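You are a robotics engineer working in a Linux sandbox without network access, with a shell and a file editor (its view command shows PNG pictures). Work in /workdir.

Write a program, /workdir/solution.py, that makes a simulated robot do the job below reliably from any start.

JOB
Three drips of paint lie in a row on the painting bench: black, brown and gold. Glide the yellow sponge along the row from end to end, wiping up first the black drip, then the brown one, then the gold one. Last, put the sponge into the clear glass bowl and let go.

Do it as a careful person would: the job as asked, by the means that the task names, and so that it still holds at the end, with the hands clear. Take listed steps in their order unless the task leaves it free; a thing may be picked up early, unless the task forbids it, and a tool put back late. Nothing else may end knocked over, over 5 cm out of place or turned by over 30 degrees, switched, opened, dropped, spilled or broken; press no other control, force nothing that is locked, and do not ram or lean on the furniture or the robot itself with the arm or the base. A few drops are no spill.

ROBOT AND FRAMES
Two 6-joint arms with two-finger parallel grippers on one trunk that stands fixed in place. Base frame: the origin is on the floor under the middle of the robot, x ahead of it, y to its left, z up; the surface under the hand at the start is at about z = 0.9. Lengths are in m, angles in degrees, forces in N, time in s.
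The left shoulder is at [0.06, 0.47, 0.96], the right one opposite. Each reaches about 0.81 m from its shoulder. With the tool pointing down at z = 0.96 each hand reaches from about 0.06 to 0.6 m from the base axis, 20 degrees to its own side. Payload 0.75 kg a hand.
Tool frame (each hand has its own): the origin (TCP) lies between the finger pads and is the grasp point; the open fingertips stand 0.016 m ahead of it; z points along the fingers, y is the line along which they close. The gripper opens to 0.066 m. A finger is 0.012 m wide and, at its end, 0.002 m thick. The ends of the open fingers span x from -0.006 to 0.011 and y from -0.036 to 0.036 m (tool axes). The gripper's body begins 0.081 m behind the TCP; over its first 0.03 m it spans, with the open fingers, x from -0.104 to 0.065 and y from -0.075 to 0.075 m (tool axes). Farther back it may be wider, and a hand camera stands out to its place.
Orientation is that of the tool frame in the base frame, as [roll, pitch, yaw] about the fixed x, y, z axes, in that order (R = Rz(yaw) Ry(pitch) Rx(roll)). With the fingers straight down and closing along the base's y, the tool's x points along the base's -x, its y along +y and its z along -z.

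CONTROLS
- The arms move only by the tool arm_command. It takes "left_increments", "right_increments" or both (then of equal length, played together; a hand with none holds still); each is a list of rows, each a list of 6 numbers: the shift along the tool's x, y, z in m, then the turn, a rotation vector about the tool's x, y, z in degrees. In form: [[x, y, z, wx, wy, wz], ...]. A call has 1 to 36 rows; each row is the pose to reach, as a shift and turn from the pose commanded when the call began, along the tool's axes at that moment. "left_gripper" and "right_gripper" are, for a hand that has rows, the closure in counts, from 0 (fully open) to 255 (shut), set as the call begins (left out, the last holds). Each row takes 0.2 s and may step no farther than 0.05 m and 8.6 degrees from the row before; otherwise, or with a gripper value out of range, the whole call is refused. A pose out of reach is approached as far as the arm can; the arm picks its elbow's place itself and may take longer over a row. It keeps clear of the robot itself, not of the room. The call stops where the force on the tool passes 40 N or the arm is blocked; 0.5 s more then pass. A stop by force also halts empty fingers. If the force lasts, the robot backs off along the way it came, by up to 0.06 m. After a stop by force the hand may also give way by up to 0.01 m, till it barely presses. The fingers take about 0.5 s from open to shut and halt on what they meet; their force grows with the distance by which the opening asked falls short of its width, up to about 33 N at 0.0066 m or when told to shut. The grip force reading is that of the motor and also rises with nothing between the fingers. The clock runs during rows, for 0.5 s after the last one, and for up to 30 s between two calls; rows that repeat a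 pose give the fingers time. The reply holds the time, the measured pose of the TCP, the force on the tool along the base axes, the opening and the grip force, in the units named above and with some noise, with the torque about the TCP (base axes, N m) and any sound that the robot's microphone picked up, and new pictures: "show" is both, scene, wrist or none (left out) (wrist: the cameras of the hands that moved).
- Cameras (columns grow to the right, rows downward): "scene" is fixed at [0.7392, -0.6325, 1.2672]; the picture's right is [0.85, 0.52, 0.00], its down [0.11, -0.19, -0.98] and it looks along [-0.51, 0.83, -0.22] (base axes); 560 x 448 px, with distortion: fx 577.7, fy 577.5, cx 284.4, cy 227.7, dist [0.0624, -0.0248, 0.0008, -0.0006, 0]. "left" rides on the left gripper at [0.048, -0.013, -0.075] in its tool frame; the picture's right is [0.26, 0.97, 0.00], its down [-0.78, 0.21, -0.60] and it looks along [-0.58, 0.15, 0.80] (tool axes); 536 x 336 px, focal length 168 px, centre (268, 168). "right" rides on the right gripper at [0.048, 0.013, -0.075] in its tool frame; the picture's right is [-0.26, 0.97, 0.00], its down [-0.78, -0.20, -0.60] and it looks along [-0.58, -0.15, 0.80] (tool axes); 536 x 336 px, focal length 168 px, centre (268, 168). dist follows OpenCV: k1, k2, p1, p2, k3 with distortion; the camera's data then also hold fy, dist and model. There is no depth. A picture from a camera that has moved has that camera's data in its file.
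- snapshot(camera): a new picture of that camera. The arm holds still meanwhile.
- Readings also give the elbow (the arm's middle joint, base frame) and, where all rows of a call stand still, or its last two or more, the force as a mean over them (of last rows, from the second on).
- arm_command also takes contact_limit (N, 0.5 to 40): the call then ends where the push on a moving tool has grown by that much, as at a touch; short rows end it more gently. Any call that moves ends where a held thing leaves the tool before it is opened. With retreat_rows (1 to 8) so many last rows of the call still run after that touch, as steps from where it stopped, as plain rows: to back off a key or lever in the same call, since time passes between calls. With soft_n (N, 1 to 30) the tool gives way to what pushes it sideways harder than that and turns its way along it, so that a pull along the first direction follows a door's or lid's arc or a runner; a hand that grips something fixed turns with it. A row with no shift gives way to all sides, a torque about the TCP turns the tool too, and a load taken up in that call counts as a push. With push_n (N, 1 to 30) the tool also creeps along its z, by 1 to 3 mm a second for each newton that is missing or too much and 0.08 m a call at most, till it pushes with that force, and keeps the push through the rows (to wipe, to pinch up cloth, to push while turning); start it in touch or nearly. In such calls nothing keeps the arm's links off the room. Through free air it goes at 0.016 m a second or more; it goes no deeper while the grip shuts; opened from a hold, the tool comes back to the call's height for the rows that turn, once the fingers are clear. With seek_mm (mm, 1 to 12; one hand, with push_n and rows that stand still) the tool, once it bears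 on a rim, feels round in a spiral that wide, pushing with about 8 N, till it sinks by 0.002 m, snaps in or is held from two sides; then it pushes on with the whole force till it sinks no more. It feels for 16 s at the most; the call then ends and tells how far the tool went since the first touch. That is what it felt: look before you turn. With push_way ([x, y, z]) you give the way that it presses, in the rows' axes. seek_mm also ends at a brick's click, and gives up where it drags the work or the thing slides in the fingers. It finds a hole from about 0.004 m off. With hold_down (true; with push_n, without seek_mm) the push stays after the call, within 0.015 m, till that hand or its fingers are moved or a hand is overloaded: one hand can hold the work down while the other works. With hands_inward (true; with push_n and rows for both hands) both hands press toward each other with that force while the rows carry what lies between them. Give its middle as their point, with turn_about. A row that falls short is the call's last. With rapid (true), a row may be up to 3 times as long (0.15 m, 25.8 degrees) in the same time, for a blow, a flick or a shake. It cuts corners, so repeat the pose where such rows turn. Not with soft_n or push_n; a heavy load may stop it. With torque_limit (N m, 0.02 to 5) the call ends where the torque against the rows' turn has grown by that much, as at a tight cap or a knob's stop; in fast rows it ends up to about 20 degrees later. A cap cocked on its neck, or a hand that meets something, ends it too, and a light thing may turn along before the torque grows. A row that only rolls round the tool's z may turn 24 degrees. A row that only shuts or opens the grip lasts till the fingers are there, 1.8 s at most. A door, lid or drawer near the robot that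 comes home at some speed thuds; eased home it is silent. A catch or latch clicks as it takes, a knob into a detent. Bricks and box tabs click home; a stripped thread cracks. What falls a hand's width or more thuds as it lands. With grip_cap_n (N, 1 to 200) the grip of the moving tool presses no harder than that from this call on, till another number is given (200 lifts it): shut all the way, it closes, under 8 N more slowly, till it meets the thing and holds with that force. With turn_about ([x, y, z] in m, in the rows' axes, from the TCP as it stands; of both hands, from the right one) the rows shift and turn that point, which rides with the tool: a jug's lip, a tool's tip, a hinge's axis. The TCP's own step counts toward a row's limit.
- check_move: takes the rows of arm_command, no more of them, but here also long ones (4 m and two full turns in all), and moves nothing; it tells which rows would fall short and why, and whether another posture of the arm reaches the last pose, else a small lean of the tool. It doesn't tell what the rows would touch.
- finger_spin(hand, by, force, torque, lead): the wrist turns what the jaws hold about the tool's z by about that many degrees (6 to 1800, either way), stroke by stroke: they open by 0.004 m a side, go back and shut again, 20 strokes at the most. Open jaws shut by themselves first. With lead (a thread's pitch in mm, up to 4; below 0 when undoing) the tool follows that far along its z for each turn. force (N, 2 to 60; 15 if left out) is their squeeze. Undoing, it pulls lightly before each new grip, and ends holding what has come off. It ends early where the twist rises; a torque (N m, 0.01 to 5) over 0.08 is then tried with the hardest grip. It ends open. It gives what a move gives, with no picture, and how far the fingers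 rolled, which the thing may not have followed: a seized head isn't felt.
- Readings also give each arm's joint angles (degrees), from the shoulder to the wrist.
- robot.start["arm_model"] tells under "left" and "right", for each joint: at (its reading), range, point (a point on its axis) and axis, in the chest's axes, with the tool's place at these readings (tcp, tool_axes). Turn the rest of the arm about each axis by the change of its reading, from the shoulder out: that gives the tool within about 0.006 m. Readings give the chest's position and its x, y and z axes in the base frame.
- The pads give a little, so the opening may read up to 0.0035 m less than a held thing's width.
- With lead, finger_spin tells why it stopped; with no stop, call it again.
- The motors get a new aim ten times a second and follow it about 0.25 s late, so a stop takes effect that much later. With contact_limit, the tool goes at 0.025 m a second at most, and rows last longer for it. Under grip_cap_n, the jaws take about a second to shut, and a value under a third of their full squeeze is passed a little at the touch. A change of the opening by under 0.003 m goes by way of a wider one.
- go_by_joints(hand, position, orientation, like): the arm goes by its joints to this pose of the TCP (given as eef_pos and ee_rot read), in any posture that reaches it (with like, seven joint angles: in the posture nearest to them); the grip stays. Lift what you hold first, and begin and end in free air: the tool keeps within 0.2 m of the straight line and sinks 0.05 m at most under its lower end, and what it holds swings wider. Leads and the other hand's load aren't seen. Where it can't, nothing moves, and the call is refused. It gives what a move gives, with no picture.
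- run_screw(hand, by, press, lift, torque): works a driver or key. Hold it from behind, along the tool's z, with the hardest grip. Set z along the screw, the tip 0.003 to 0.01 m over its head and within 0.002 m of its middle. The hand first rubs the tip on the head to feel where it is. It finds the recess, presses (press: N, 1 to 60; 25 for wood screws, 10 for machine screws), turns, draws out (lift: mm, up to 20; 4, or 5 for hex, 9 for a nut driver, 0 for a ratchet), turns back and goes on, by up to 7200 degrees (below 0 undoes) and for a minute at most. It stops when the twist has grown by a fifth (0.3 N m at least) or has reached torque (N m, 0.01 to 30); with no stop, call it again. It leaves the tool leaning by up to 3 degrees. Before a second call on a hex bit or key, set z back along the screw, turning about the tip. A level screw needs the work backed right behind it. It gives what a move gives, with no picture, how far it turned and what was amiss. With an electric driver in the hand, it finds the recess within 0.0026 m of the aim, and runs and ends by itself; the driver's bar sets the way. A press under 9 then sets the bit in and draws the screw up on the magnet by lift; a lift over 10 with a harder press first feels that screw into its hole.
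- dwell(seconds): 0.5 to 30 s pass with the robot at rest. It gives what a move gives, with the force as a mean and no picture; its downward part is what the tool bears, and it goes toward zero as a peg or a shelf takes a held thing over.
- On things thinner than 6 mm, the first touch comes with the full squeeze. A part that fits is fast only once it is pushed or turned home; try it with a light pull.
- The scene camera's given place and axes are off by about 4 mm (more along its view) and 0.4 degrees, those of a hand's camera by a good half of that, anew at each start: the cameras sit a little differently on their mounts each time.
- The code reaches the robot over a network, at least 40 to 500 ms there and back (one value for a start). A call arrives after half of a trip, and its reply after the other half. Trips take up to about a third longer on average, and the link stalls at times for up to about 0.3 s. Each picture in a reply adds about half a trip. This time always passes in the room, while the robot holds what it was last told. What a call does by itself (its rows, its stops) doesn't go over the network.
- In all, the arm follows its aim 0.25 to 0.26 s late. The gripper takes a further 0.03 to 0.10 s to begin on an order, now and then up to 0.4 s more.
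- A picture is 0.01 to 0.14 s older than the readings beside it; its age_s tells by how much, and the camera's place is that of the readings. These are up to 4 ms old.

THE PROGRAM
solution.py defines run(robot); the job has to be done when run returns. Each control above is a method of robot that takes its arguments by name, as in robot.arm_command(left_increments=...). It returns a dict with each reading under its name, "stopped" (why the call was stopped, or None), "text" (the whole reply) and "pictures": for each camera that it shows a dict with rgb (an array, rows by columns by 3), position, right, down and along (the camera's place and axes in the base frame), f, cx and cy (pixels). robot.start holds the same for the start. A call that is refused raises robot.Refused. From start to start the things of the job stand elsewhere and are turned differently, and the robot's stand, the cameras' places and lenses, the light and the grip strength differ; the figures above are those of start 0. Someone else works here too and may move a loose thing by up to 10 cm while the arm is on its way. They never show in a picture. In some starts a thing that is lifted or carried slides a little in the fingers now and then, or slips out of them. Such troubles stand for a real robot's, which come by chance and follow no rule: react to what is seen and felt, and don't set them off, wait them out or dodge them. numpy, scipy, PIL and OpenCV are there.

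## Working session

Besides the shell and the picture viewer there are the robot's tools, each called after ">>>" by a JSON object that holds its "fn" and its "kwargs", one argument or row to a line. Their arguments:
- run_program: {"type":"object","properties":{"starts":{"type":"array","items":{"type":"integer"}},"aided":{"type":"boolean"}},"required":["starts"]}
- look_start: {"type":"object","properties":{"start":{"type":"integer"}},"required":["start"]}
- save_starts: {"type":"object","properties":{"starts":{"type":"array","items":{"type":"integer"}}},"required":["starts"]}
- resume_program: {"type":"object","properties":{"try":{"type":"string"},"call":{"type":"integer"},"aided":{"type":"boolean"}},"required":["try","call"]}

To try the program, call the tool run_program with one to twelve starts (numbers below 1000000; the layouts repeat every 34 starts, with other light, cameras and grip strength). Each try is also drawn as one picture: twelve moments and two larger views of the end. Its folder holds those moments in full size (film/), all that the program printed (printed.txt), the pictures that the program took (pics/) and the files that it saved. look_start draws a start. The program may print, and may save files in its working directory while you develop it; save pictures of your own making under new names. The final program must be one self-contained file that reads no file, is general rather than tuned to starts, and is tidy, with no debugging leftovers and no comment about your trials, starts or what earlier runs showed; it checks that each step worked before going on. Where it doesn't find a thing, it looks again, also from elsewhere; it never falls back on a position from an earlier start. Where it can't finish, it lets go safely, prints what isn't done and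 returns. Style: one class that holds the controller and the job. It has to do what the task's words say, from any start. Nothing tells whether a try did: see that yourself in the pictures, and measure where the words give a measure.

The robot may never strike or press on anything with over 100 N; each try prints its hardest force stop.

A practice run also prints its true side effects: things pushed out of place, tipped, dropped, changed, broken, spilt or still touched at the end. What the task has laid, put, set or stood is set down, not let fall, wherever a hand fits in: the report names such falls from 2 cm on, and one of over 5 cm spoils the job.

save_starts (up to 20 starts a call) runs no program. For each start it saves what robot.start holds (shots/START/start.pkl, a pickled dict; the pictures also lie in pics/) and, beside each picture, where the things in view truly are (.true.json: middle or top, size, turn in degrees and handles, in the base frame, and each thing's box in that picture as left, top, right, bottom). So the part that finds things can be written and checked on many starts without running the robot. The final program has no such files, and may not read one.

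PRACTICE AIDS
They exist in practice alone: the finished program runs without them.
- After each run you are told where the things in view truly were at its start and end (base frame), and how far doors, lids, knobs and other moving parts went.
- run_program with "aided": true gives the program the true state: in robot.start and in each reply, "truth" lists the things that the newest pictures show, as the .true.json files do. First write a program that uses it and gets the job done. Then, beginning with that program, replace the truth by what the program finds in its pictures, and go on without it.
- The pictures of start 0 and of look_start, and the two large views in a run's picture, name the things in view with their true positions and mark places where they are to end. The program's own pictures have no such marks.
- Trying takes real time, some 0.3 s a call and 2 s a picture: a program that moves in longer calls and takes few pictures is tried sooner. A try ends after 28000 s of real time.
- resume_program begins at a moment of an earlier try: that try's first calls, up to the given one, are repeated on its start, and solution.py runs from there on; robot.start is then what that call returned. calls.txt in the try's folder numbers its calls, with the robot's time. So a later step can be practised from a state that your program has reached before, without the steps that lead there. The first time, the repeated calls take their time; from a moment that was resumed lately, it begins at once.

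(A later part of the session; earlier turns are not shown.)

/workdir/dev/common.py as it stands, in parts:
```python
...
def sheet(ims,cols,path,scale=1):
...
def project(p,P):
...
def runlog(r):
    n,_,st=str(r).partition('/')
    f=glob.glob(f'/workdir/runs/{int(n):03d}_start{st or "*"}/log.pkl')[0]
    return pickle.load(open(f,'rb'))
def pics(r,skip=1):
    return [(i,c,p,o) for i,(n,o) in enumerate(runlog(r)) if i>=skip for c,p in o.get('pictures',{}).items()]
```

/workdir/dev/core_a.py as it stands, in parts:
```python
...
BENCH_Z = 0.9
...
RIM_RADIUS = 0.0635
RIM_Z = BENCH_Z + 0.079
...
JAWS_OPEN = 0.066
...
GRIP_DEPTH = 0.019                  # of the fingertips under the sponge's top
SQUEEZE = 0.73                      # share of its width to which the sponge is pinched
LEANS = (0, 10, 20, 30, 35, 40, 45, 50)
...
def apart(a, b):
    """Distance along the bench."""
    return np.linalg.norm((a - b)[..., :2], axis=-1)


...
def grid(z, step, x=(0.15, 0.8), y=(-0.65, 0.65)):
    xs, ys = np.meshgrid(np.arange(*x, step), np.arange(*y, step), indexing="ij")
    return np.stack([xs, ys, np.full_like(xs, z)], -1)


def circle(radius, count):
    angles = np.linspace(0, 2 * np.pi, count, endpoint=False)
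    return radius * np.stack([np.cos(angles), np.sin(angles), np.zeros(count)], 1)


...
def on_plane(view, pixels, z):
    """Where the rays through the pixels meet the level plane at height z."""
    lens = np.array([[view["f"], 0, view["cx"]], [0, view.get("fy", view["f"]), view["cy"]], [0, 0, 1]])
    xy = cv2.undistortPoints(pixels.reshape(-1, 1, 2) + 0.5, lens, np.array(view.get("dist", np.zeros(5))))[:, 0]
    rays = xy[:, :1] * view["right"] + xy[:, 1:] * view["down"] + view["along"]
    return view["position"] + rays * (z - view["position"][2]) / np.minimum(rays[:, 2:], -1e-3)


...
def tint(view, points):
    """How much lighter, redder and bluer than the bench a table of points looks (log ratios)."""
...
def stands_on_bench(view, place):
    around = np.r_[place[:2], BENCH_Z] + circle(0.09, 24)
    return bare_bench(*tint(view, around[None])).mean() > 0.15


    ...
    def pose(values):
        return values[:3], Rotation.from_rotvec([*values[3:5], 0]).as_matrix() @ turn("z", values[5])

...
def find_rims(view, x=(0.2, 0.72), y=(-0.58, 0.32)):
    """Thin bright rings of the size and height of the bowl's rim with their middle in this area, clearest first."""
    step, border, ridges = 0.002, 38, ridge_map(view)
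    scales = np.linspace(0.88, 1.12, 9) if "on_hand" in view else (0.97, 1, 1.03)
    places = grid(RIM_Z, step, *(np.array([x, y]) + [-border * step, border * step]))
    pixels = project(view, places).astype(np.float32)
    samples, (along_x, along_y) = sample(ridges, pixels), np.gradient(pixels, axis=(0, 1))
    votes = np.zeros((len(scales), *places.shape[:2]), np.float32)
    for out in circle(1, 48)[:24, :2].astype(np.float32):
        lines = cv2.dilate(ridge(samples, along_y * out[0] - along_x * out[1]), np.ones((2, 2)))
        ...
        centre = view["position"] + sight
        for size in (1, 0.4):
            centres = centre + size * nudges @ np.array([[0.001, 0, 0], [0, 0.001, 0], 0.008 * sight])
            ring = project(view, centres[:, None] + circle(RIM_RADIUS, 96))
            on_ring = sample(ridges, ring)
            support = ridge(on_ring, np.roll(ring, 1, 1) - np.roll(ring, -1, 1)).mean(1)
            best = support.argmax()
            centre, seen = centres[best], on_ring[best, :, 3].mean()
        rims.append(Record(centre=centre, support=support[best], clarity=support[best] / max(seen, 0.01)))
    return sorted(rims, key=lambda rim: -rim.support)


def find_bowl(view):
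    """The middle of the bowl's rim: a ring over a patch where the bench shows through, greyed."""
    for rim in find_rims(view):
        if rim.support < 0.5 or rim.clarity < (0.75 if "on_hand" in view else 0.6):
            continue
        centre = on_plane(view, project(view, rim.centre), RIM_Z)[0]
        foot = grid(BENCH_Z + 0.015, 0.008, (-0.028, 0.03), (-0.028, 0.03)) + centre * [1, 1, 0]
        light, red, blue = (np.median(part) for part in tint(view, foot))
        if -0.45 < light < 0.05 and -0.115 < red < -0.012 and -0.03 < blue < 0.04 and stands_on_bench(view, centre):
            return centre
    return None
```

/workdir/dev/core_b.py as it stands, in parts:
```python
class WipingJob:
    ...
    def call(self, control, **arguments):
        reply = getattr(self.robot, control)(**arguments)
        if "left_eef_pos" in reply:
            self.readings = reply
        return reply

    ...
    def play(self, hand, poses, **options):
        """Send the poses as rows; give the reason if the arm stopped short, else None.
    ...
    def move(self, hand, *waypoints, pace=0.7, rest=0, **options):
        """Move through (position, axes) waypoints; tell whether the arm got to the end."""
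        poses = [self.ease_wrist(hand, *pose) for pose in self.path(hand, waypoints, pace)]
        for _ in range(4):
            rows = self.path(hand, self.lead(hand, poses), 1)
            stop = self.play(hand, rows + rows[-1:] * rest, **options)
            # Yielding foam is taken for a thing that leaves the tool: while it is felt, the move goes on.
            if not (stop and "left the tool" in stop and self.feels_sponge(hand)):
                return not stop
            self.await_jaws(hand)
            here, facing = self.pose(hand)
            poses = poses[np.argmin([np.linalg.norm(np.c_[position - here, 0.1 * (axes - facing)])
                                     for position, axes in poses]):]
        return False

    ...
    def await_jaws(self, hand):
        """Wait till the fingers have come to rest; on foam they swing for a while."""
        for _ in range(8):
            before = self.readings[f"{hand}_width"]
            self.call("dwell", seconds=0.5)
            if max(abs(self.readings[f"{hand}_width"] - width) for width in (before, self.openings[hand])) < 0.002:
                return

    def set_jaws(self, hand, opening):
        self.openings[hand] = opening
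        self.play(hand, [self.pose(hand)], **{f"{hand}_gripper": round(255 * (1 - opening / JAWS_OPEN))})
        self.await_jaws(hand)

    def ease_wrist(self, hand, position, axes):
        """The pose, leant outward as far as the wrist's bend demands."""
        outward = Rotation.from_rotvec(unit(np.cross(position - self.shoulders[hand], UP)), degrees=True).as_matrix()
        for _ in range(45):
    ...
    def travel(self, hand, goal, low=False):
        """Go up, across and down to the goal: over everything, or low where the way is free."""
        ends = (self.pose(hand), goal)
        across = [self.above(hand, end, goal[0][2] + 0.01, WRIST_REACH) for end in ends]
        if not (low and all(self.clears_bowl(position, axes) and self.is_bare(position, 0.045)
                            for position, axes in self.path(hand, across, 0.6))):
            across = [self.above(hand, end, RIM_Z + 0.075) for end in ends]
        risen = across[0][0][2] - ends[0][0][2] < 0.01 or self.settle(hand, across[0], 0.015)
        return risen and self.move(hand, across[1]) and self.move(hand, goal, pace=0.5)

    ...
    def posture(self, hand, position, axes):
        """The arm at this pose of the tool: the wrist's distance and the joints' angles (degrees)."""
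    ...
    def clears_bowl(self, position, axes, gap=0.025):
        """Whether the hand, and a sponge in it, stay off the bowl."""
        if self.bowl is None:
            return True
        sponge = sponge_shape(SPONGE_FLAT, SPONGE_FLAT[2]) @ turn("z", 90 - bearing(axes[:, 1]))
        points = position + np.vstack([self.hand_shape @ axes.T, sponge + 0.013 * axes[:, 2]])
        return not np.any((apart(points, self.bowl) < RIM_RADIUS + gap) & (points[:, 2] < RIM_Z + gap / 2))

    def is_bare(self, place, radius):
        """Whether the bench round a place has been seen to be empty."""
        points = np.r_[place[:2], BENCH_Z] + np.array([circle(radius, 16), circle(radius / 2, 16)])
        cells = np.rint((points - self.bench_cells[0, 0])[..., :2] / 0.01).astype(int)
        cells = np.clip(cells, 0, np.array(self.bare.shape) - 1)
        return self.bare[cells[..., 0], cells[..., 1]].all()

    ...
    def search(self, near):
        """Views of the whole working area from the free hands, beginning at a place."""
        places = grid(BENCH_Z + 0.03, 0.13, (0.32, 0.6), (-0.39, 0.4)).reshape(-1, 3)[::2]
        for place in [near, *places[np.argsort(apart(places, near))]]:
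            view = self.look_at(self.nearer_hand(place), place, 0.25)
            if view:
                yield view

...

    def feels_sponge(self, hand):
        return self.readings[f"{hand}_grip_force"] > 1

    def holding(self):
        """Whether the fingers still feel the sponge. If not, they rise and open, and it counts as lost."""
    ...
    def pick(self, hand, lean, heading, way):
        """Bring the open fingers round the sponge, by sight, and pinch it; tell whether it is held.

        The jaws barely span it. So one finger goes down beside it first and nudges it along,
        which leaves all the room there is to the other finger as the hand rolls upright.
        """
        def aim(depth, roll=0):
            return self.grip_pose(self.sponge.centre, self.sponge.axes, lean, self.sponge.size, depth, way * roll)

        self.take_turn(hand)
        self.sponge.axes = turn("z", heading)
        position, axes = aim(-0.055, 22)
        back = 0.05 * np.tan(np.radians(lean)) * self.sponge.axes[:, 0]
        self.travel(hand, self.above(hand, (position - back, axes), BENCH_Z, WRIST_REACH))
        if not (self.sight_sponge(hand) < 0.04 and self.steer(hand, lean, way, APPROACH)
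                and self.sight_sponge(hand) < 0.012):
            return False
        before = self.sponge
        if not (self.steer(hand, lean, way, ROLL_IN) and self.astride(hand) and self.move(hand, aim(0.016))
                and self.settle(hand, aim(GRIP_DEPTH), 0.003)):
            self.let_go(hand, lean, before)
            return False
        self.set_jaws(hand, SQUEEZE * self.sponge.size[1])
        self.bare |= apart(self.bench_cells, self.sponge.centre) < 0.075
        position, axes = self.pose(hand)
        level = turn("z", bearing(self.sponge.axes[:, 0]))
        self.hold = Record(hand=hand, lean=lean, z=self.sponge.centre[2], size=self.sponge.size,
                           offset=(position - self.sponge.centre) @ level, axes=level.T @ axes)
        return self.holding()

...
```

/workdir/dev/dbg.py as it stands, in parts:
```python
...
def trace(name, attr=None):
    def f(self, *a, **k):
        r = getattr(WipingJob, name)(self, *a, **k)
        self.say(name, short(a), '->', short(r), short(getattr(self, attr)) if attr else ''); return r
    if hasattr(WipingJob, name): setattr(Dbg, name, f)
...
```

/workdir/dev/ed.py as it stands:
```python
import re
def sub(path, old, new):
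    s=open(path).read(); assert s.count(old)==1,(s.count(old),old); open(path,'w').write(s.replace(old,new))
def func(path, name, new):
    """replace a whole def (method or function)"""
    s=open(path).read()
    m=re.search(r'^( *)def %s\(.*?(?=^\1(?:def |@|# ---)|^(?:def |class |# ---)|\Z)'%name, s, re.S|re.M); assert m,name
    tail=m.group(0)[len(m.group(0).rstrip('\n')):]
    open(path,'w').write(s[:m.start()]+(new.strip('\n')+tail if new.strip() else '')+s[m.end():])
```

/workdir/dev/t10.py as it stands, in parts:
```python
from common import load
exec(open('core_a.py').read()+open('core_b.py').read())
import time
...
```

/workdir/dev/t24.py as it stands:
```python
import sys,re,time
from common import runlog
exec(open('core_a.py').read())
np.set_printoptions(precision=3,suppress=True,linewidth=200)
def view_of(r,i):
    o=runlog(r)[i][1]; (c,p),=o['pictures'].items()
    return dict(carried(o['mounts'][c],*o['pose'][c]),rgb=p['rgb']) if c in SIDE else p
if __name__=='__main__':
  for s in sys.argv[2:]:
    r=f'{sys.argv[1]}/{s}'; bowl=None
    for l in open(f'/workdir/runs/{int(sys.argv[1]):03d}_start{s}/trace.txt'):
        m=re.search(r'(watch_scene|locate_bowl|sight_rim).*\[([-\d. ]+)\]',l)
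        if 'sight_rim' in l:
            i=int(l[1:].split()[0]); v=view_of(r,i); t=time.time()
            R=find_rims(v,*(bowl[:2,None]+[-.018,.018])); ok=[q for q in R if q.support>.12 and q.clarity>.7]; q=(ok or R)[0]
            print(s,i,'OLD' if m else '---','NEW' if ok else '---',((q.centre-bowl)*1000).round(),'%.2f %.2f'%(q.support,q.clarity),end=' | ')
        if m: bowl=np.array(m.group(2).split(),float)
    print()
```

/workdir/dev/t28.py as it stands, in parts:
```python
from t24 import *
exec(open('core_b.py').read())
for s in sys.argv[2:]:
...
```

>>> {"fn": "run_program", "kwargs": {
  "starts": [11,16,28],
  "aided": true
}}

```text
start 11: the program ran to its end; ended at 115 s after 101 calls; force stops 0; side effects: none; picture: runs/029_start11/film.png
truly, at the start (base frame, m): sponge middle [0.361, 0.352, 0.916]; glass test bowl middle [0.36, -0.165, 0.94], turned -126.0 degrees; blue mould plunger middle [0.59, 0.205, 0.932], turned -90.0 degrees; shower steamer middle [0.63, -0.5, 0.921], turned -90.0 degrees; shower steamer middle [0.63, -0.425, 0.921], turned -90.0 degrees; blue mould sleeve middle [0.65, 0.31, 0.937], turned -90.0 degrees; teaspoon middle [0.605, 0.065, 0.907], turned -6.0 degrees
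truly, at the end (base frame, m): sponge middle [0.366, 0.343, 0.916]; glass test bowl middle [0.36, -0.165, 0.94], turned -126.0 degrees; blue mould plunger middle [0.59, 0.205, 0.932], turned -90.0 degrees; blue mould sleeve middle [0.65, 0.31, 0.937], turned -90.0 degrees; teaspoon middle [0.605, 0.065, 0.907], turned -6.0 degrees; shower steamer middle [0.63, -0.5, 0.921], turned -90.0 degrees; shower steamer middle [0.63, -0.425, 0.921], turned -90.0 degrees; mint green paintbrush middle [0.587, 0.705, 0.904], turned -12.0 degrees; steel mixing bowl middle [0.76, 0.16, 0.941], turned -90.0 degrees; sprayed paper towel middle [0.712, 0.618, 0.918], its own corners [[0.602, 0.629, 0.915], [0.676, 0.514, 0.915], [0.822, 0.607, 0.918], [0.748, 0.723, 0.919]], 100% lying open; half-painted bath bomb middle [0.716, 0.622, 0.936], turned -90.0 degrees; turntable plate middle [0.722, 0.621, 0.916], turned to 0.0 degrees (shut 0.0, open 360.0); turntable middle [0.722, 0.621, 0.905], turned -59.0 degrees
truly, parts that move: turntable plate turns from 0 (shut) to 360 (open) degrees: 0 at the start, 0 to 0 on the way, 0 at the end
47.4 200 51/4S | 52/3 47/4 47/5 49/5 49/4 | 48/5 48/4 48/5 48/4 48/4 48/5 48/4 48/5 48/4 48/5 48/4 48/4 0.916 66/0 66/0
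36 5 54/3 | 52/4 52/4 52/3 52/4 52/3 | 51/4 51/3 51/3 51/4 51/4 51/4 51/4 51/3 51/4 51/4 51/4 51/4 0.916 66/0 66/0
30 7 48/5 | 48/5 48/4 48/5 48/5 48/5 | 48/5 48/4 48/4 48/5 48/4 48/4 48/4 48/4 48/5 48/4 48/4 48/4 0.917 66/0 66/0
0 5 54/3 | 54/3 54/4 54/3 54/3 54/3 | 54/3 54/3 54/3 54/2 54/3 54/3 54/4 54/4 54/3 54/3 54/3 54/3 0.916 66/0 66/0

start 16: the program ran to its end; ended at 161 s after 119 calls; force stops 0; side effects: none; picture: runs/029_start16/film.png
truly, at the start (base frame, m): sponge middle [0.481, 0.275, 0.916]; glass test bowl middle [0.426, -0.284, 0.94], turned -93.0 degrees; blue mould plunger middle [0.64, 0.155, 0.932], turned -90.0 degrees; kitchen scale tare button middle [0.614, -0.175, 0.919], slid to -0.0 (shut 0.0, open 0.002)
truly, at the end (base frame, m): sponge middle [0.488, 0.28, 0.916]; glass test bowl middle [0.426, -0.284, 0.94], turned -93.0 degrees; blue mould plunger middle [0.64, 0.155, 0.932], turned -90.0 degrees; blue mould sleeve middle [0.7, 0.26, 0.937], turned -90.0 degrees; teaspoon middle [0.655, 0.015, 0.907], turned -6.0 degrees; steel mixing bowl middle [0.81, 0.11, 0.941], turned -90.0 degrees; kitchen scale middle [0.7, -0.12, 0.909], turned -90.0 degrees
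truly, parts that move: kitchen scale tare button slides from 0 (shut) to 2 (open) mm: -0 at the start, -0 to -0 on the way, -0 at the end; turntable plate turns from 0 (shut) to 360 (open) degrees: 0 at the start, 0 to 0 on the way, 0 at the end
47.4 200 51/4S | 47/4 47/5 51/3 50/2 45/5 | 49/3 50/3 46/4 46/4 45/5S 49/3S 49/4S 48/4 51/4S 47/4 47/4 51/4S 0.916 66/0 66/0
36 5 52/3 | 52/3 52/3 52/4 52/3 52/3 | 49/3 49/4 49/3 49/3 49/3 49/3 49/3 49/4 49/3 49/3 49/3 49/4 0.916 66/0 66/0
30 7 47/5 | 47/4 47/4 47/4 47/4 47/4 | 44/5 44/4 44/4 44/4 44/4 44/4 44/5 44/4 44/4 44/5 44/4 44/4 0.917 66/0 66/0
0 5 52/3 | 52/3 52/3 52/4 52/3 52/3 | 49/4 49/4 49/4 49/3 49/4 49/4 49/3 49/3 49/4 49/4 49/4 49/4 0.916 66/0 66/0

start 28: the program ran to its end; ended at 124 s after 102 calls; force stops 0; side effects: sponge is still touched; picture: runs/029_start28/film.png
truly, at the start (base frame, m): sponge middle [0.383, 0.255, 0.916]; glass test bowl middle [0.423, -0.287, 0.94], turned -18.0 degrees; kitchen scale tare button middle [0.614, -0.175, 0.919], slid to -0.0 (shut 0.0, open 0.002); blue mould plunger middle [0.64, 0.155, 0.932], turned -90.0 degrees
truly, at the end (base frame, m): sponge middle [0.39, 0.263, 0.916]; glass test bowl middle [0.423, -0.287, 0.94], turned -18.0 degrees; blue mould plunger middle [0.64, 0.155, 0.932], turned -90.0 degrees; blue mould sleeve middle [0.7, 0.26, 0.937], turned -90.0 degrees; teaspoon middle [0.655, 0.015, 0.907], turned -6.0 degrees; steel mixing bowl middle [0.81, 0.11, 0.941], turned -90.0 degrees
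truly, parts that move: kitchen scale tare button slides from 0 (shut) to 2 (open) mm: -0 at the start, -0 to -0 on the way, -0 at the end
47.4 200 47/6 | 46/5 40/6 48/4 48/5 48/4 | 48/4 48/4 48/3 48/4 48/4 48/4 48/4 48/4 48/4 48/4 48/4 48/4 0.917 66/0 66/0
36 5 52/3 | 52/3 52/3 52/3 52/3 52/3 | 52/3 52/3 52/3 52/3 52/3 52/3 52/4 52/3 52/3 52/3 52/3 52/3 0.917 66/0 66/0
30 7 47/4 | 47/4 47/4 47/5 47/4 44/5 | 44/4 44/4 44/4 44/5 44/4 44/4 44/4 44/4 44/4 44/4 44/4 44/5 0.916 66/0 66/0
0 5 50/3 | 50/4 50/4 50/4 50/3 50/3 | 50/3 50/3 50/4 50/3 50/3 50/3 50/3 50/3 50/3 50/3 50/3 50/3 0.916 66/0 66/0
```

```bash
cd /workdir/dev && python3 - <<'EOF'
from ed import *
A,B='core_a.py','core_b.py'
sub(A,'SQUEEZE = 0.73                      # share of its width to which the sponge is pinched',
      'PINCH_N, PINCH_LIMIT = 7, 0.5       # the grip, and the share of its width that the sponge keeps at least')
func(B,'await_jaws','')
func(B,'set_jaws','''
    def set_jaws(self, hand, opening):
        """Open fully, or close with a capped force: that keeps the fingers steady on foam."""
        self.openings[hand] = opening
        self.play(hand, [self.pose(hand)], grip_cap_n=200 if opening == JAWS_OPEN else PINCH_N,
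                  **{f"{hand}_gripper": round(255 * (1 - opening / JAWS_OPEN))})
        self.call("dwell", seconds=0.5)
''')
sub(B,'''            # Yielding foam is taken for a thing that leaves the tool: while it is felt, the move goes on.
            if not (stop and "left the tool" in stop and self.feels_sponge(hand)):
                return not stop
            self.await_jaws(hand)
''','''            if not stop or "left the tool" not in stop:
                return not stop
            # Foam that only yields or slides ends a call too: while it is felt, the move goes on.
            self.call("dwell", seconds=0.5)
            if not self.feels_sponge(hand):
                break
''')
func(B,'feels_sponge','''
    def feels_sponge(self, hand):
        return self.readings[f"{hand}_grip_force"] > 1 or self.readings[f"{hand}_width"] > self.openings[hand] + 0.003
''')
sub(B,'SQUEEZE * self','PINCH_LIMIT * self')
sub(B,'''        if not (low and all(self.clears_bowl(position, axes) and self.is_bare(position, 0.045)
''','''        if not (low and all(self.clears_bowl(position, axes) and self.is_bare(position, 0.045)
                            and self.posture(hand, position, axes).bend > 15
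''')
EOF
cat > t43.py <<'EOF'
import sys,re,glob,numpy as np
for n in sys.argv[1:]:
  for f in sorted(glob.glob(f'/workdir/runs/{int(n):03d}_*/trace.txt')):
    out=[]; 
    for l in open(f):
        m=re.search(r'\. (.) \d+ (P?) ?\[([-\d., ]+)\].*F \[([-\d., ]+)\].*\[([-\d., ]+)\]',l)
        if m:
            z=float(m.group(3).split(',')[2]); d=round((z-float(m.group(5).split(',')[2]))*1000)
            if m.group(2): out.append(f"{d}({float(m.group(4).split(',')[2]):.0f})")
            elif 'G' in out: out.append(str(d)); break
            else: out=[m.group(1),str(d),'|']
        elif '] glide' in l: out.append('G')
    print(re.search(r'start(\d+)',f).group(1),*out)
EOF
python3 t43.py 28
```

```text
10 l 12 | 11(2) 9(0) 7(5) 7(5) 6(5) G 11
11 l 18 | 17(9) 16(2) 12(4) 14(4) 15(3) 15(3) 12(6) 14(1) G 19
18 r 15 | 13(6) 11(7) 10(5) 4(7) 4(8) 4(3) G 10
21 l 13 | 14(6) 16(2) 11(6) 10(4) 10(5) G 16
23 l 13 | 13(8) 12(0) 6(6) 6(6) 6(6) G 13
24 r 19 | 16(6) 15(8) 13(6) 8(7) 7(7) 9(6) G 16
25 l 17 | 16(7) 16(2) 7(6) 7(6) 6(11) G 14
27 l 21 | 22(8) 21(2) 10(6) 10(5) 9(14) G 19
28 l 15 | 14(1) 14(2) 9(-0) 13(0) 5(6) 5(7) 11(-3) 10(3) G 10
30 l 18 | 17(7) 17(3) 11(5) 11(5) 11(10) G 18
31 l 17 | 15(7) 15(3) 13(6) 13(6) 12(12) G 20
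32 l 10 | 8(6) 8(6) 7(4) 5(5) 5(5) 4(7) G 9
```

```bash
cd /workdir/dev && cat core_a.py core_b.py dbg.py > ../solution.py && python3 -m py_compile ../solution.py && grep -n "await_jaws\|SQUEEZE" ../solution.py
```

```text
(no output)
```

>>> {"fn": "run_program", "kwargs": {
  "starts": [11,16,27,33,34,36,38,39,43,54,56,69],
  "aided": true
}}

```text
start 11: the program ran to its end; ended at 118 s after 129 calls; force stops 0; side effects: none; picture: runs/030_start11/film.png
truly, at the start (base frame, m): sponge middle [0.361, 0.352, 0.916]; glass test bowl middle [0.36, -0.165, 0.94], turned -126.0 degrees; blue mould plunger middle [0.59, 0.205, 0.932], turned -90.0 degrees; shower steamer middle [0.63, -0.5, 0.921], turned -90.0 degrees; shower steamer middle [0.63, -0.425, 0.921], turned -90.0 degrees; blue mould sleeve middle [0.65, 0.31, 0.937], turned -90.0 degrees; teaspoon middle [0.605, 0.065, 0.907], turned -6.0 degrees
truly, at the end (base frame, m): sponge middle [0.358, -0.164, 0.938]; glass test bowl middle [0.36, -0.165, 0.94], turned -125.0 degrees; shower steamer middle [0.63, -0.5, 0.921], turned -90.0 degrees; shower steamer middle [0.63, -0.425, 0.921], turned -90.0 degrees
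truly, parts that move: kitchen scale tare button slides from 0 (shut) to 2 (open) mm: -0 at the start, -0 to -0 on the way, -0 at the end

start 16: the program ran to its end; ended at 132 s after 112 calls; force stops 0; side effects: none; picture: runs/030_start16/film.png
truly, at the start (base frame, m): sponge middle [0.481, 0.275, 0.916]; glass test bowl middle [0.426, -0.284, 0.94], turned -93.0 degrees; blue mould plunger middle [0.64, 0.155, 0.932], turned -90.0 degrees; kitchen scale tare button middle [0.614, -0.175, 0.919], slid to -0.0 (shut 0.0, open 0.002)
truly, at the end (base frame, m): sponge middle [0.427, -0.288, 0.938]; glass test bowl middle [0.426, -0.284, 0.94], turned -93.0 degrees
truly, parts that move: kitchen scale tare button slides from 0 (shut) to 2 (open) mm: -0 at the start, -0 to -0 on the way, -0 at the end; turntable plate turns from 0 (shut) to 360 (open) degrees: 0 at the start, 0 to 0 on the way, 0 at the end; dial turns from 0 (shut) to 355 (open) degrees: 0 at the start, 0 to 0 on the way, 0 at the end

start 27: the program ran to its end; ended at 115 s after 110 calls; force stops 0; side effects: none; picture: runs/030_start27/film.png
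truly, at the start (base frame, m): sponge middle [0.389, 0.401, 0.916]; glass test bowl middle [0.392, -0.234, 0.94], turned 37.0 degrees; blue mould plunger middle [0.59, 0.205, 0.932], turned -90.0 degrees; shower steamer middle [0.63, -0.5, 0.921], turned -90.0 degrees; shower steamer middle [0.63, -0.425, 0.921], turned -90.0 degrees; blue mould sleeve middle [0.65, 0.31, 0.937], turned -90.0 degrees
truly, at the end (base frame, m): sponge middle [0.393, -0.233, 0.937]; glass test bowl middle [0.391, -0.234, 0.94], turned 36.0 degrees; shower steamer middle [0.63, -0.5, 0.921], turned -90.0 degrees; shower steamer middle [0.63, -0.425, 0.921], turned -90.0 degrees
truly, parts that move: turntable plate turns from 0 (shut) to 360 (open) degrees: 0 at the start, 0 to 0 on the way, 0 at the end; kitchen scale tare button slides from 0 (shut) to 2 (open) mm: -0 at the start, -0 to -0 on the way, -0 at the end; dial turns from 0 (shut) to 355 (open) degrees: 0 at the start, 0 to 0 on the way, 0 at the end

start 33: the program ran to its end; ended at 197 s after 155 calls; force stops 0; side effects: none; picture: runs/030_start33/film.png
truly, at the start (base frame, m): sponge middle [0.41, 0.269, 0.916]; glass test bowl middle [0.424, -0.3, 0.94], turned 88.0 degrees; kitchen scale tare button middle [0.564, -0.225, 0.919], slid to -0.0 (shut 0.0, open 0.002); blue mould plunger middle [0.59, 0.105, 0.932], turned -90.0 degrees
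truly, at the end (base frame, m): sponge middle [0.425, -0.3, 0.937]; glass test bowl middle [0.424, -0.3, 0.94], turned 88.0 degrees; mint green paintbrush middle [0.587, 0.605, 0.904], turned -12.0 degrees; shower steamer middle [0.63, -0.525, 0.921], turned -90.0 degrees; shower steamer middle [0.63, -0.6, 0.921], turned -90.0 degrees; kitchen scale tare button middle [0.564, -0.225, 0.919], slid to -0.0 (shut 0.0, open 0.002); pink weighing bowl middle [0.65, -0.355, 0.926], turned -90.0 degrees
truly, parts that move: kitchen scale tare button slides from 0 (shut) to 2 (open) mm: -0 at the start, -0 to -0 on the way, -0 at the end; dial turns from 0 (shut) to 355 (open) degrees: 0 at the start, 0 to 0 on the way, 0 at the end; turntable plate turns from 0 (shut) to 360 (open) degrees: 0 at the start, 0 to 0 on the way, 0 at the end
Not done: putting the sponge into the bowl (the glass bowl is nowhere to be seen).

start 34: the program ran to its end; ended at 138 s after 112 calls; force stops 0; side effects: none; picture: runs/030_start34/film.png
truly, at the start (base frame, m): sponge middle [0.462, 0.218, 0.916]; glass test bowl middle [0.307, -0.183, 0.94], turned 100.0 degrees; kitchen scale tare button middle [0.564, -0.225, 0.919], slid to -0.0 (shut 0.0, open 0.002); blue mould plunger middle [0.59, 0.105, 0.932], turned -90.0 degrees; teaspoon middle [0.605, -0.035, 0.907], turned -6.0 degrees
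truly, at the end (base frame, m): sponge middle [0.307, -0.183, 0.94]; glass test bowl middle [0.307, -0.183, 0.94], turned 100.0 degrees; shower steamer middle [0.63, -0.525, 0.921], turned -90.0 degrees; shower steamer middle [0.63, -0.6, 0.921], turned -90.0 degrees; kitchen scale tare button middle [0.564, -0.225, 0.919], slid to -0.0 (shut 0.0, open 0.002); pink weighing bowl middle [0.65, -0.355, 0.926], turned -90.0 degrees
truly, parts that move: kitchen scale tare button slides from 0 (shut) to 2 (open) mm: -0 at the start, -0 to -0 on the way, -0 at the end; turntable plate turns from 0 (shut) to 360 (open) degrees: 0 at the start, 0 to 0 on the way, 0 at the end; dial turns from 0 (shut) to 355 (open) degrees: 0 at the start, 0 to 0 on the way, 0 at the end

start 36: the program ran to its end; ended at 247 s after 183 calls; force stops 0; side effects: test bowl was pushed out of place; sponge is still touched; picture: runs/030_start36/film.png
truly, at the start (base frame, m): sponge middle [0.49, 0.38, 0.916]; glass test bowl middle [0.43, -0.193, 0.94], turned 24.0 degrees; blue mould plunger middle [0.64, 0.155, 0.932], turned -90.0 degrees; shower steamer middle [0.68, -0.475, 0.921], turned -90.0 degrees
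truly, at the end (base frame, m): sponge middle [0.406, -0.249, 0.94]; glass test bowl middle [0.506, -0.133, 0.94], turned 11.0 degrees; kitchen scale tare button middle [0.614, -0.175, 0.919], slid to -0.0 (shut 0.0, open 0.002); pink weighing bowl middle [0.7, -0.305, 0.926], turned -90.0 degrees; kitchen scale middle [0.7, -0.12, 0.909], turned -90.0 degrees; shower steamer middle [0.68, -0.475, 0.921], turned -90.0 degrees; teaspoon middle [0.655, 0.015, 0.907], turned -6.0 degrees; shower steamer middle [0.68, -0.55, 0.921], turned -90.0 degrees; dial middle [0.815, -0.3, 0.948], turned to 0.0 degrees (shut 0.0, open 355.0); kitchen timer middle [0.815, -0.3, 0.917], turned -80.0 degrees
truly, parts that move: turntable plate turns from 0 (shut) to 360 (open) degrees: 0 at the start, 0 to 0 on the way, 0 at the end; kitchen scale tare button slides from 0 (shut) to 2 (open) mm: -0 at the start, -0 to -0 on the way, -0 at the end; dial turns from 0 (shut) to 355 (open) degrees: 0 at the start, 0 to 0 on the way, 0 at the end
Not done: putting the sponge into the bowl (the sponge clings to the fingers).

start 38: the program ran to its end; ended at 119 s after 110 calls; force stops 0; side effects: none; picture: runs/030_start38/film.png
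truly, at the start (base frame, m): sponge middle [0.395, 0.254, 0.916]; glass test bowl middle [0.462, -0.312, 0.94], turned 117.0 degrees; kitchen scale tare button middle [0.614, -0.225, 0.919], slid to -0.0 (shut 0.0, open 0.002); blue mould plunger middle [0.64, 0.105, 0.932], turned -90.0 degrees
truly, at the end (base frame, m): sponge middle [0.462, -0.312, 0.94]; glass test bowl middle [0.462, -0.312, 0.94], turned 117.0 degrees; mint green paintbrush middle [0.637, 0.605, 0.904], turned -12.0 degrees
truly, parts that move: kitchen scale tare button slides from 0 (shut) to 2 (open) mm: -0 at the start, -0 to -0 on the way, -0 at the end; turntable plate turns from 0 (shut) to 360 (open) degrees: 0 at the start, 0 to 0 on the way, 0 at the end; dial turns from 0 (shut) to 355 (open) degrees: 0 at the start, 0 to 0 on the way, 0 at the end

start 39: the program ran to its end; ended at 144 s after 153 calls; force stops 1, the hardest at 40 N; side effects: none; picture: runs/030_start39/film.png
truly, at the start (base frame, m): sponge middle [0.589, 0.321, 0.916]; glass test bowl middle [0.471, -0.233, 0.94], turned -39.0 degrees
truly, at the end (base frame, m): sponge middle [0.473, -0.225, 0.939]; glass test bowl middle [0.473, -0.227, 0.94], turned -38.0 degrees
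truly, parts that move: kitchen scale tare button slides from 0 (shut) to 2 (open) mm: -0 at the start, -0 to -0 on the way, -0 at the end; dial turns from 0 (shut) to 355 (open) degrees: 0 at the start, 0 to 0 on the way, 0 at the end

start 43: the program ran to its end; ended at 121 s after 113 calls; force stops 0; side effects: none; picture: runs/030_start43/film.png
truly, at the start (base frame, m): sponge middle [0.285, 0.113, 0.916]; glass test bowl middle [0.331, -0.284, 0.94], turned 150.0 degrees; mint green paintbrush middle [0.587, 0.555, 0.904], turned -12.0 degrees; kitchen scale tare button middle [0.564, -0.275, 0.919], slid to -0.0 (shut 0.0, open 0.002)
truly, at the end (base frame, m): sponge middle [0.33, -0.282, 0.939]; glass test bowl middle [0.331, -0.284, 0.94], turned 150.0 degrees; mint green paintbrush middle [0.587, 0.555, 0.904], turned -12.0 degrees; kitchen scale tare button middle [0.564, -0.275, 0.919], slid to -0.0 (shut 0.0, open 0.002); shower steamer middle [0.63, -0.575, 0.921], turned -90.0 degrees; pink weighing bowl middle [0.65, -0.405, 0.926], turned -90.0 degrees
truly, parts that move: kitchen scale tare button slides from 0 (shut) to 2 (open) mm: -0 at the start, -0 to -0 on the way, -0 at the end

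start 54: the program ran to its end; ended at 133 s after 115 calls; force stops 0; side effects: none; picture: runs/030_start54/film.png
truly, at the start (base frame, m): sponge middle [0.328, 0.255, 0.916]; glass test bowl middle [0.361, -0.345, 0.94], turned -142.0 degrees; blue mould plunger middle [0.59, 0.105, 0.932], turned -90.0 degrees; kitchen scale tare button middle [0.564, -0.225, 0.919], slid to -0.0 (shut 0.0, open 0.002)
truly, at the end (base frame, m): sponge middle [0.36, -0.347, 0.939]; glass test bowl middle [0.36, -0.345, 0.94], turned -144.0 degrees; shower steamer middle [0.63, -0.525, 0.921], turned -90.0 degrees; shower steamer middle [0.63, -0.6, 0.921], turned -90.0 degrees; kitchen scale tare button middle [0.564, -0.225, 0.919], slid to -0.0 (shut 0.0, open 0.002); pink weighing bowl middle [0.65, -0.355, 0.926], turned -90.0 degrees
truly, parts that move: kitchen scale tare button slides from 0 (shut) to 2 (open) mm: -0 at the start, -0 to -0 on the way, -0 at the end; dial turns from 0 (shut) to 355 (open) degrees: 0 at the start, 0 to 0 on the way, 0 at the end

start 56: the program ran to its end; ended at 113 s after 112 calls; force stops 0; side effects: none; picture: runs/030_start56/film.png
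truly, at the start (base frame, m): sponge middle [0.329, 0.201, 0.916]; glass test bowl middle [0.353, -0.124, 0.94], turned -84.0 degrees; blue mould plunger middle [0.59, 0.205, 0.932], turned -90.0 degrees; shower steamer middle [0.63, -0.5, 0.921], turned -90.0 degrees; shower steamer middle [0.63, -0.425, 0.921], turned -90.0 degrees; blue mould sleeve middle [0.65, 0.31, 0.937], turned -90.0 degrees; teaspoon middle [0.605, 0.065, 0.907], turned -6.0 degrees
truly, at the end (base frame, m): sponge middle [0.347, -0.126, 0.937]; glass test bowl middle [0.346, -0.129, 0.94], turned -81.0 degrees; shower steamer middle [0.63, -0.5, 0.921], turned -90.0 degrees; shower steamer middle [0.63, -0.425, 0.921], turned -90.0 degrees
truly, parts that move: kitchen scale tare button slides from 0 (shut) to 2 (open) mm: -0 at the start, -0 to -0 on the way, -0 at the end; dial turns from 0 (shut) to 355 (open) degrees: 0 at the start, 0 to 0 on the way, 0 at the end

start 69: the program ran to its end; ended at 120 s after 114 calls; force stops 0; side effects: none; picture: runs/030_start69/film.png
truly, at the start (base frame, m): sponge middle [0.339, 0.24, 0.916]; glass test bowl middle [0.433, -0.32, 0.94], turned 168.0 degrees; kitchen scale tare button middle [0.564, -0.225, 0.919], slid to -0.0 (shut 0.0, open 0.002); blue mould plunger middle [0.59, 0.105, 0.932], turned -90.0 degrees
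truly, at the end (base frame, m): sponge middle [0.43, -0.326, 0.942]; glass test bowl middle [0.433, -0.32, 0.94], turned 168.0 degrees; shower steamer middle [0.63, -0.525, 0.921], turned -90.0 degrees; kitchen scale tare button middle [0.564, -0.225, 0.919], slid to -0.0 (shut 0.0, open 0.002); shower steamer middle [0.63, -0.6, 0.921], turned -90.0 degrees; pink weighing bowl middle [0.65, -0.355, 0.926], turned -90.0 degrees
truly, parts that move: kitchen scale tare button slides from 0 (shut) to 2 (open) mm: -0 at the start, -0 to -0 on the way, -0 at the end; dial turns from 0 (shut) to 355 (open) degrees: 0 at the start, 0 to 0 on the way, 0 at the end
```

```bash
cd /workdir/dev; python3 t41.py 30 | cut -c1-100; ./tr 30 36 0 400 | grep 'survey\|watch_scene\|TRUE BOWL\|locate_b' | head -12 | cut -c1-80; n=$(./tr 30 36 0 400 | grep 'pick (right' | head -1 | cut -d' ' -f1); ./tr 30 36 $n $((n+24)) | grep -v 'TRUE\|note_sl' | sed 's/F \[[^]]*\]//' | cut -c1-110
```

```text
11: l30_G-1_12C r0B1112I
16: l45_G-8_12C r0B12I
27: l20_G-7_12C r0B22I
33: l45_G-8_12C r0B22IXoooooooooooo
34: l45_G-6^12C r0B22I
36: l35_G-3^12C r0BX^0000000000
38: l45^G-6_12C r0B12I
39: l40_G-16!_12C r0B011012I
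43: r35_G1^12C r0B22I
54: l45^G-13_12C r0B22I
56: l30_G-2^12C r20B22I
69: l45^G-14_12C r0B12I
0 survey () -> None [0.441 -0.184 0.979]
1 TRUE BOWL [0.43,-0.193,0.94]
20 watch_scene () -> view [0.441 -0.184 0.979]
55 watch_scene () -> view [0.44 -0.183 0.979]
74 watch_scene () -> view [0.441 -0.38 0.979]
86 TRUE BOWL [0.46,-0.189,0.955]
87 TRUE BOWL [0.456,-0.193,0.958]
88 TRUE BOWL [0.457,-0.192,0.958]
89 TRUE BOWL [0.457,-0.191,0.958]
90 TRUE BOWL [0.457,-0.192,0.958]
91 TRUE BOWL [0.458,-0.191,0.958]
96 TRUE BOWL [0.463,-0.186,0.958]
73 pick (right,0,118.134,-1) -> True 
74 watch_scene () -> view [0.441 -0.38 0.979]
75 . r 5 [0.3551,-0.0775,1.0534] [-179.4,1.0,-64.9]  0.0438 4.7 [0.359,-0.082,1.035]
76 . r 18 [0.429,-0.3143,1.0614] [179.4,1.5,-167.1]  0.0438 4.5 [0.427,-0.316,1.043]
77 . r 1 [0.4283,-0.3136,1.0593] [-179.8,1.1,-167.2]  0.0438 4.5 [0.426,-0.316,1.041]
78 sight_rim (right) -> (view,None) 
79 . r 5 [0.4597,-0.4442,1.0581] [-179.4,1.1,-166.8]  0.0438 4.4 [0.457,-0.446,1.04]
80 . r 1 [0.4614,-0.4488,1.0569] [-179.3,1.1,-166.8]  0.0438 4.6 [0.458,-0.45,1.039]
81 sight_rim (right) -> (view,None) 
82 . r 6 [0.4251,-0.2855,1.0574] [-179.0,0.7,-167.6]  0.0438 4.5 [0.423,-0.288,1.039]
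83 . r 1 [0.4241,-0.2812,1.0535] [-179.4,0.7,-167.3]  0.0438 4.2 [0.422,-0.284,1.035]
84 sight_rim (right) -> (view,None) 
84 lower_into_bowl () -> False 
84 plan_handover (((right,0),(right,10),(right,20))) -> ([0.4 -0.25 0.9 ],112.693) 
85 . r 18 [0.3967,-0.2464,1.0522] [-179.7,0.8,-67.8]  0.0438 4.6 [0.399,-0.251,1.034]
86 . r 4 [0.4006,-0.2435,0.9667] [-178.0,1.1,-67.0]  0.0445 5.7 [0.402,-0.248,0.967]
86 miss [2. 2. 8.]
87 . r 1 [0.3981,-0.2453,0.9464] [-179.7,1.0,-67.8]  0.0444 5.7 [0.4,-0.25,0.944]
88 . r 1 [0.3999,-0.2445,0.9419] [-179.1,1.1,-67.6]  0.0444 5.6 [0.401,-0.249,0.94]
89 . r 6 P [0.3999,-0.2446,0.9417] [-179.0,1.1,-67.5]  0.045 7.9 [0.402,-0.249,0.939]
89 touch_down ([0.4 -0.25 0.9 ],112.693) -> True 
90 . r 1 [0.398,-0.2462,0.9432] [-179.9,0.8,-67.4]  0.0444 5.1 [0.4,-0.251,0.94]
91 . r 1 [0.3991,-0.2447,0.9462] [-179.6,1.1,-67.6]  0.0444 5.3 [0.401,-0.249,0.942]
92 . r 1 [0.3997,-0.2444,0.9468] [-179.5,1.2,-67.7]  0.0659 0.0 [0.401,-0.251,0.942]
94 SS 0.004 
95 . r 1 [0.3993,-0.2452,0.9482] [-179.5,-0.1,-67.7]  0.0659 0.1 [0.402,-0.252,0.943]
96 . r 2 [0.3962,-0.2446,0.9525] [174.4,0.1,-66.8]  0.0659 0.0 [0.398,-0.251,0.948]
97 . r 2 [0.3991,-0.2433,0.9562] [168.0,0.2,-66.8]  0.0659 0.0 [0.401,-0.25,0.952]
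```

```bash
cd /workdir/dev && n=$(./tr 30 33 0 400 | grep 'sponge_in_bowl' | head -1 | cut -d' ' -f1); ./tr 30 33 0 400 | grep 'sight_rim\|watch_sc' | cut -c1-70; python3 - <<EOF
from t24 import *
from common import sheet,label
v=view_of('30/36',74); im=v['rgb'].copy()
for q in find_rims(v)[:4]:
    c=on_plane(v, project(v, q.centre), RIM_Z)[0]; print(q.centre,c,round(q.support,2),round(q.clarity,2))
    for p in project(v,q.centre+circle(RIM_RADIUS,16)): cv2.circle(im,tuple(np.rint(p).astype(int)),1,(255,0,0),-1)
w=view_of('30/33',$n)
for q in find_rims(w,(0.3,0.55),(-0.42,-0.18))[:3]: print(q.centre,round(q.support,2),round(q.clarity,2))
sheet([im,w['rgb']],2,'/workdir/out/a.png',1.2)
EOF
```

```text
20 watch_scene () -> view [0.406 -0.311 0.979]
57 watch_scene () -> view [0.406 -0.31 0.979]
77 watch_scene () -> view [0.406 -0.31 0.979]
81 sight_rim (right) -> (view,[0.421 -0.311 0.965]) 
84 sight_rim (right) -> (view,[0.421 -0.3 0.983]) 
86 sight_rim (right) -> (view,[0.419 -0.3 0.981]) 
89 sight_rim (right) -> (view,[0.42 -0.3 0.982]) 
111 sight_rim (right) -> (view,None) 
[ 0.422 -0.462  0.951] [ 0.441 -0.38   0.979] 0.74 0.74
[ 0.425 -0.446  0.951] [ 0.444 -0.364  0.979] 0.72 0.72
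[ 0.433 -0.209  0.969] [ 0.44  -0.183  0.979] 0.69 0.69
[0.713 0.019 0.976] [0.714 0.024 0.979] 0.51 0.51
[ 0.541 -0.24   0.966] 0.5 0.59
[ 0.543 -0.221  0.966] 0.35 0.51
[ 0.547 -0.36   0.968] 0.24 0.43
```

View /workdir/out/a.png

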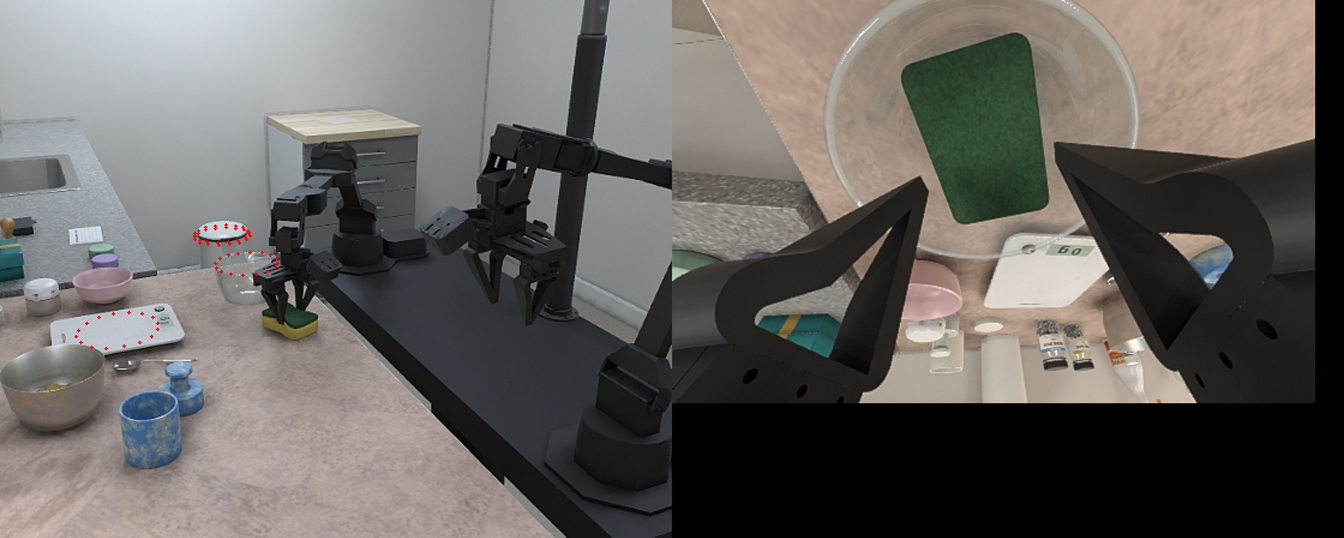

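```bash
cd /workdir/dev && cp core_a.py core_a.v4 && cp core_b.py core_b.v4 && python3 - <<'EOF'
from ed import *
A,B='core_a.py','core_b.py'
func(A,'find_bowl','''
def find_bowls(view):
    """The middles of what may be the bowl's rim, clearest first: rings under which the bench shows, greyed."""
    bowls = []
    for rim in find_rims(view):
        if rim.support < 0.5 or rim.clarity < (0.75 if "on_hand" in view else 0.6):
            continue
        foot = grid(BENCH_Z + 0.015, 0.008, (-0.028, 0.03), (-0.028, 0.03)) + rim.place * [1, 1, 0]
        light, red, blue = (np.median(part) for part in tint(view, foot))
        if -0.45 < light < 0.05 and -0.115 < red < -0.012 and -0.03 < blue < 0.04 and stands_on_bench(view, rim.place):
            bowls.append(rim.place)
    return bowls
''')
sub(A,'''        rims.append(Record(centre=centre, support=support[best], clarity=support[best] / max(seen, 0.01)))''',
'''        rims.append(Record(centre=centre, place=on_plane(view, project(view, centre), RIM_Z)[0],
                           support=support[best], clarity=support[best] / max(seen, 0.01)))''')
sub(A,'''    """Thin bright rings of the size and height of the bowl's rim with their middle in this area, clearest first."""''',
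'''    """Thin bright rings like the bowl's rim with their middle in this area, clearest first.

    A ring's centre is reckoned from the rim's size, its place from the rim's height.
    """''')
EOF
cat > t44.py <<'EOF'
# bowl finding in all logged scene views and high hand views
from t24 import *
from common import pics,load
import glob
from multiprocessing import Pool
def one(f):
    m=re.search(r'(\d+)_start(\d+)',f); r=f'{int(m.group(1))}/{m.group(2)}'; L=runlog(r); out=[]
    b=np.array([t['centre'] for t in L[0][1]['truth'] if 'glass' in t['name']][0])
    for i,c,p,o in pics(r,0):
        if c=='scene':
            out.append('/'.join(f'{apart(q,b)*100:.0f}' for q in find_bowls(p)) or '-')
    runlog.cache_clear()
    return r+': '+' '.join(out)
with Pool(2) as p: print(' | '.join(p.map(one,sorted(glob.glob('/workdir/runs/02[058]_*/trace.txt')+glob.glob('/workdir/runs/030_*/trace.txt')))))
EOF
python3 t44.py; ./tr 30 39 20 40 | grep -v '^.. SS' | cut -c1-135
```

```text
20/1: 1 1 1 1 1 | 20/2: 1 1 1 1 1 1 1 | 20/26: 1 1 1 1 | 20/29: 0 0 0 0 0 | 20/3: 1 1 1 1 | 20/5: 0 0 0 0 | 20/6: 0 0 0 0 | 20/7: 0 0 0 0 | 20/8: 0 0 0 0 | 20/9: 1 1 1 1 1 | 25/10: 2 | 25/11: 1 1 1 | 25/12: 1 1 1 1 | 25/13: 2 2 - - | 25/14: 3 3 - - - | 25/15: 1 1 1 1 | 25/16: 1 1 1 2 | 25/17: 2 2 2 2 2 | 25/18: 3/13 3 14/3 - | 25/19: 1 1 1 1 | 28/10: 2 2 2 2 | 28/11: 1 1 1 1 2 | 28/18: 3/13 3 3/13 - | 28/21: 1 1 - - | 28/23: 0 0 0 0 | 28/24: 3 3 3 - | 28/25: 3 3 - 3 - | 28/27: 1 1 1 1 1 1 1 | 28/28: 0 0 0 0 | 28/30: 1 1 1 1 | 28/31: 1 1 1 1 | 28/32: 1 1 1 1 | 30/11: 1 1 1 2 | 30/16: 1 1 1 2 | 30/27: 1 1 1 1 | 30/33: 2 2 2 2 - | 30/34: 2 2 2 - | 30/36: 1/18 1/19/17 1/17 19/17/1 | 30/38: 0 0 0 0 | 30/39: 3 2 2 2 | 30/43: 2 2 2 2 | 30/54: 0 0 0 0 | 30/56: 1 1 1 1 | 30/69: 1 1 1 1
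20 pick (left,40,303.435,1) -> True 
21 watch_scene () -> view [0.455 -0.251 0.979]
22 . l 2 [0.5929,0.3329,0.9682] [-172.7,43.2,132.5] F [-1.4,0.3,-10.2] 0.0512 4.4 [0.592,0.322,0.95]
23 . l 3 [0.5383,0.2623,0.9708] [-174.0,43.1,136.5] F [18.9,-3.5,-1.5] 0.0512 4.9 [0.538,0.251,0.955]
24 . l 1 [0.5368,0.2596,0.9672] [-173.9,43.7,136.1] F [2.7,-0.4,8.1] 0.0512 4.1 [0.537,0.248,0.951]
25 . l 1 [0.5372,0.2609,0.9493] [-173.2,43.0,137.3] F [3.4,0.1,6.6] 0.0512 4.8 [0.537,0.249,0.934]
26 . l 1 [0.5364,0.2592,0.9393] [-172.5,43.1,137.6] F [4.3,-0.2,7.3] 0.0512 4.4 [0.535,0.247,0.923]
27 . l 6 P [0.5363,0.259,0.9357] [-172.4,43.1,137.7] F [3.3,-1.0,7.2] 0.0512 4.2 [0.535,0.247,0.92]
27 touch_down ([0.543 0.254 0.9 ],-47.228) -> True 
28 . l 3 P [0.5365,0.2245,0.9323] [-172.9,43.1,137.3] F [-16.1,6.4,1.3] 0.0512 4.5 [0.536,0.213,0.917]
29 . l 20 P [0.5455,-0.0218,0.9192] [-174.1,44.3,137.1] F [-18.1,22.3,6.7] 0.0514 4.9 [0.543,-0.035,0.915]
30 . l 1 P [0.5461,-0.0345,0.9188] [-174.2,44.4,137.0] F [-18.4,22.8,5.9] 0.0514 5.4 [0.544,-0.047,0.915]
31 . l 1 P [0.5376,-0.0381,0.9192] [-173.3,43.4,137.6] F [25.0,-17.6,9.6] 0.0515 5.9 [0.537,-0.052,0.915]
31 glide () -> True 
31 plan_handover (((right,0),(right,10),(right,20))) -> ([0.425 -0.075 0.9 ],-47.015) 
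32 . l 2 [0.5233,-0.0482,0.9496] [-172.7,41.1,137.0] F [-12.0,14.0,-7.1] 0.0513 4.4 [0.523,-0.062,0.94]
32 miss [-14. -10. -20.]
33 . l 1 [0.5358,-0.0396,0.9547] [-173.5,42.0,136.9] F [-1.9,1.6,-7.4] 0.051 4.4 [0.535,-0.053,0.945]
33 miss [-2. -2. -15.]
34 . l 1 [0.538,-0.0385,0.9687] [-173.2,43.5,137.8] F [27.6,-28.3,3.0] 0.051 4.6 [0.538,-0.052,0.959]
35 . l 4 [0.5352,-0.0386,0.9747] [-173.2,44.0,137.8] F [-24.1,22.6,-5.8] 0.051 4.9 [0.535,-0.052,0.965]
35 !! stopped in row 2 (left hand): the force on the tool passed its limit at 40 N (the readings are from after the stop); the commande
35 miss [116. 30. 5.]
36 . l 4 [0.4225,-0.0684,0.9539] [-173.7,41.8,137.3] F [13.2,-20.2,-2.6] 0.051 5.3 [0.42,-0.083,0.945]
36 miss [4. 1. -16.]
37 . l 1 [0.42,-0.0683,0.9592] [-172.8,42.9,137.5] F [15.5,-23.6,0.0] 0.051 4.2 [0.418,-0.083,0.95]
38 . l 1 [0.4189,-0.0692,0.9543] [-173.0,43.8,137.5] F [8.1,-11.2,5.0] 0.051 4.7 [0.416,-0.085,0.946]
39 . l 1 [0.4187,-0.07,0.9483] [-173.2,43.8,137.0] F [1.9,-5.1,6.5] 0.051 4.7 [0.416,-0.085,0.94]
39 miss [-0. -1. 9.]
40 . l 6 P [0.4183,-0.0706,0.9407] [-173.2,43.8,136.9] F [2.8,-3.7,6.8] 0.051 4.5 [0.415,-0.086,0.933]
```

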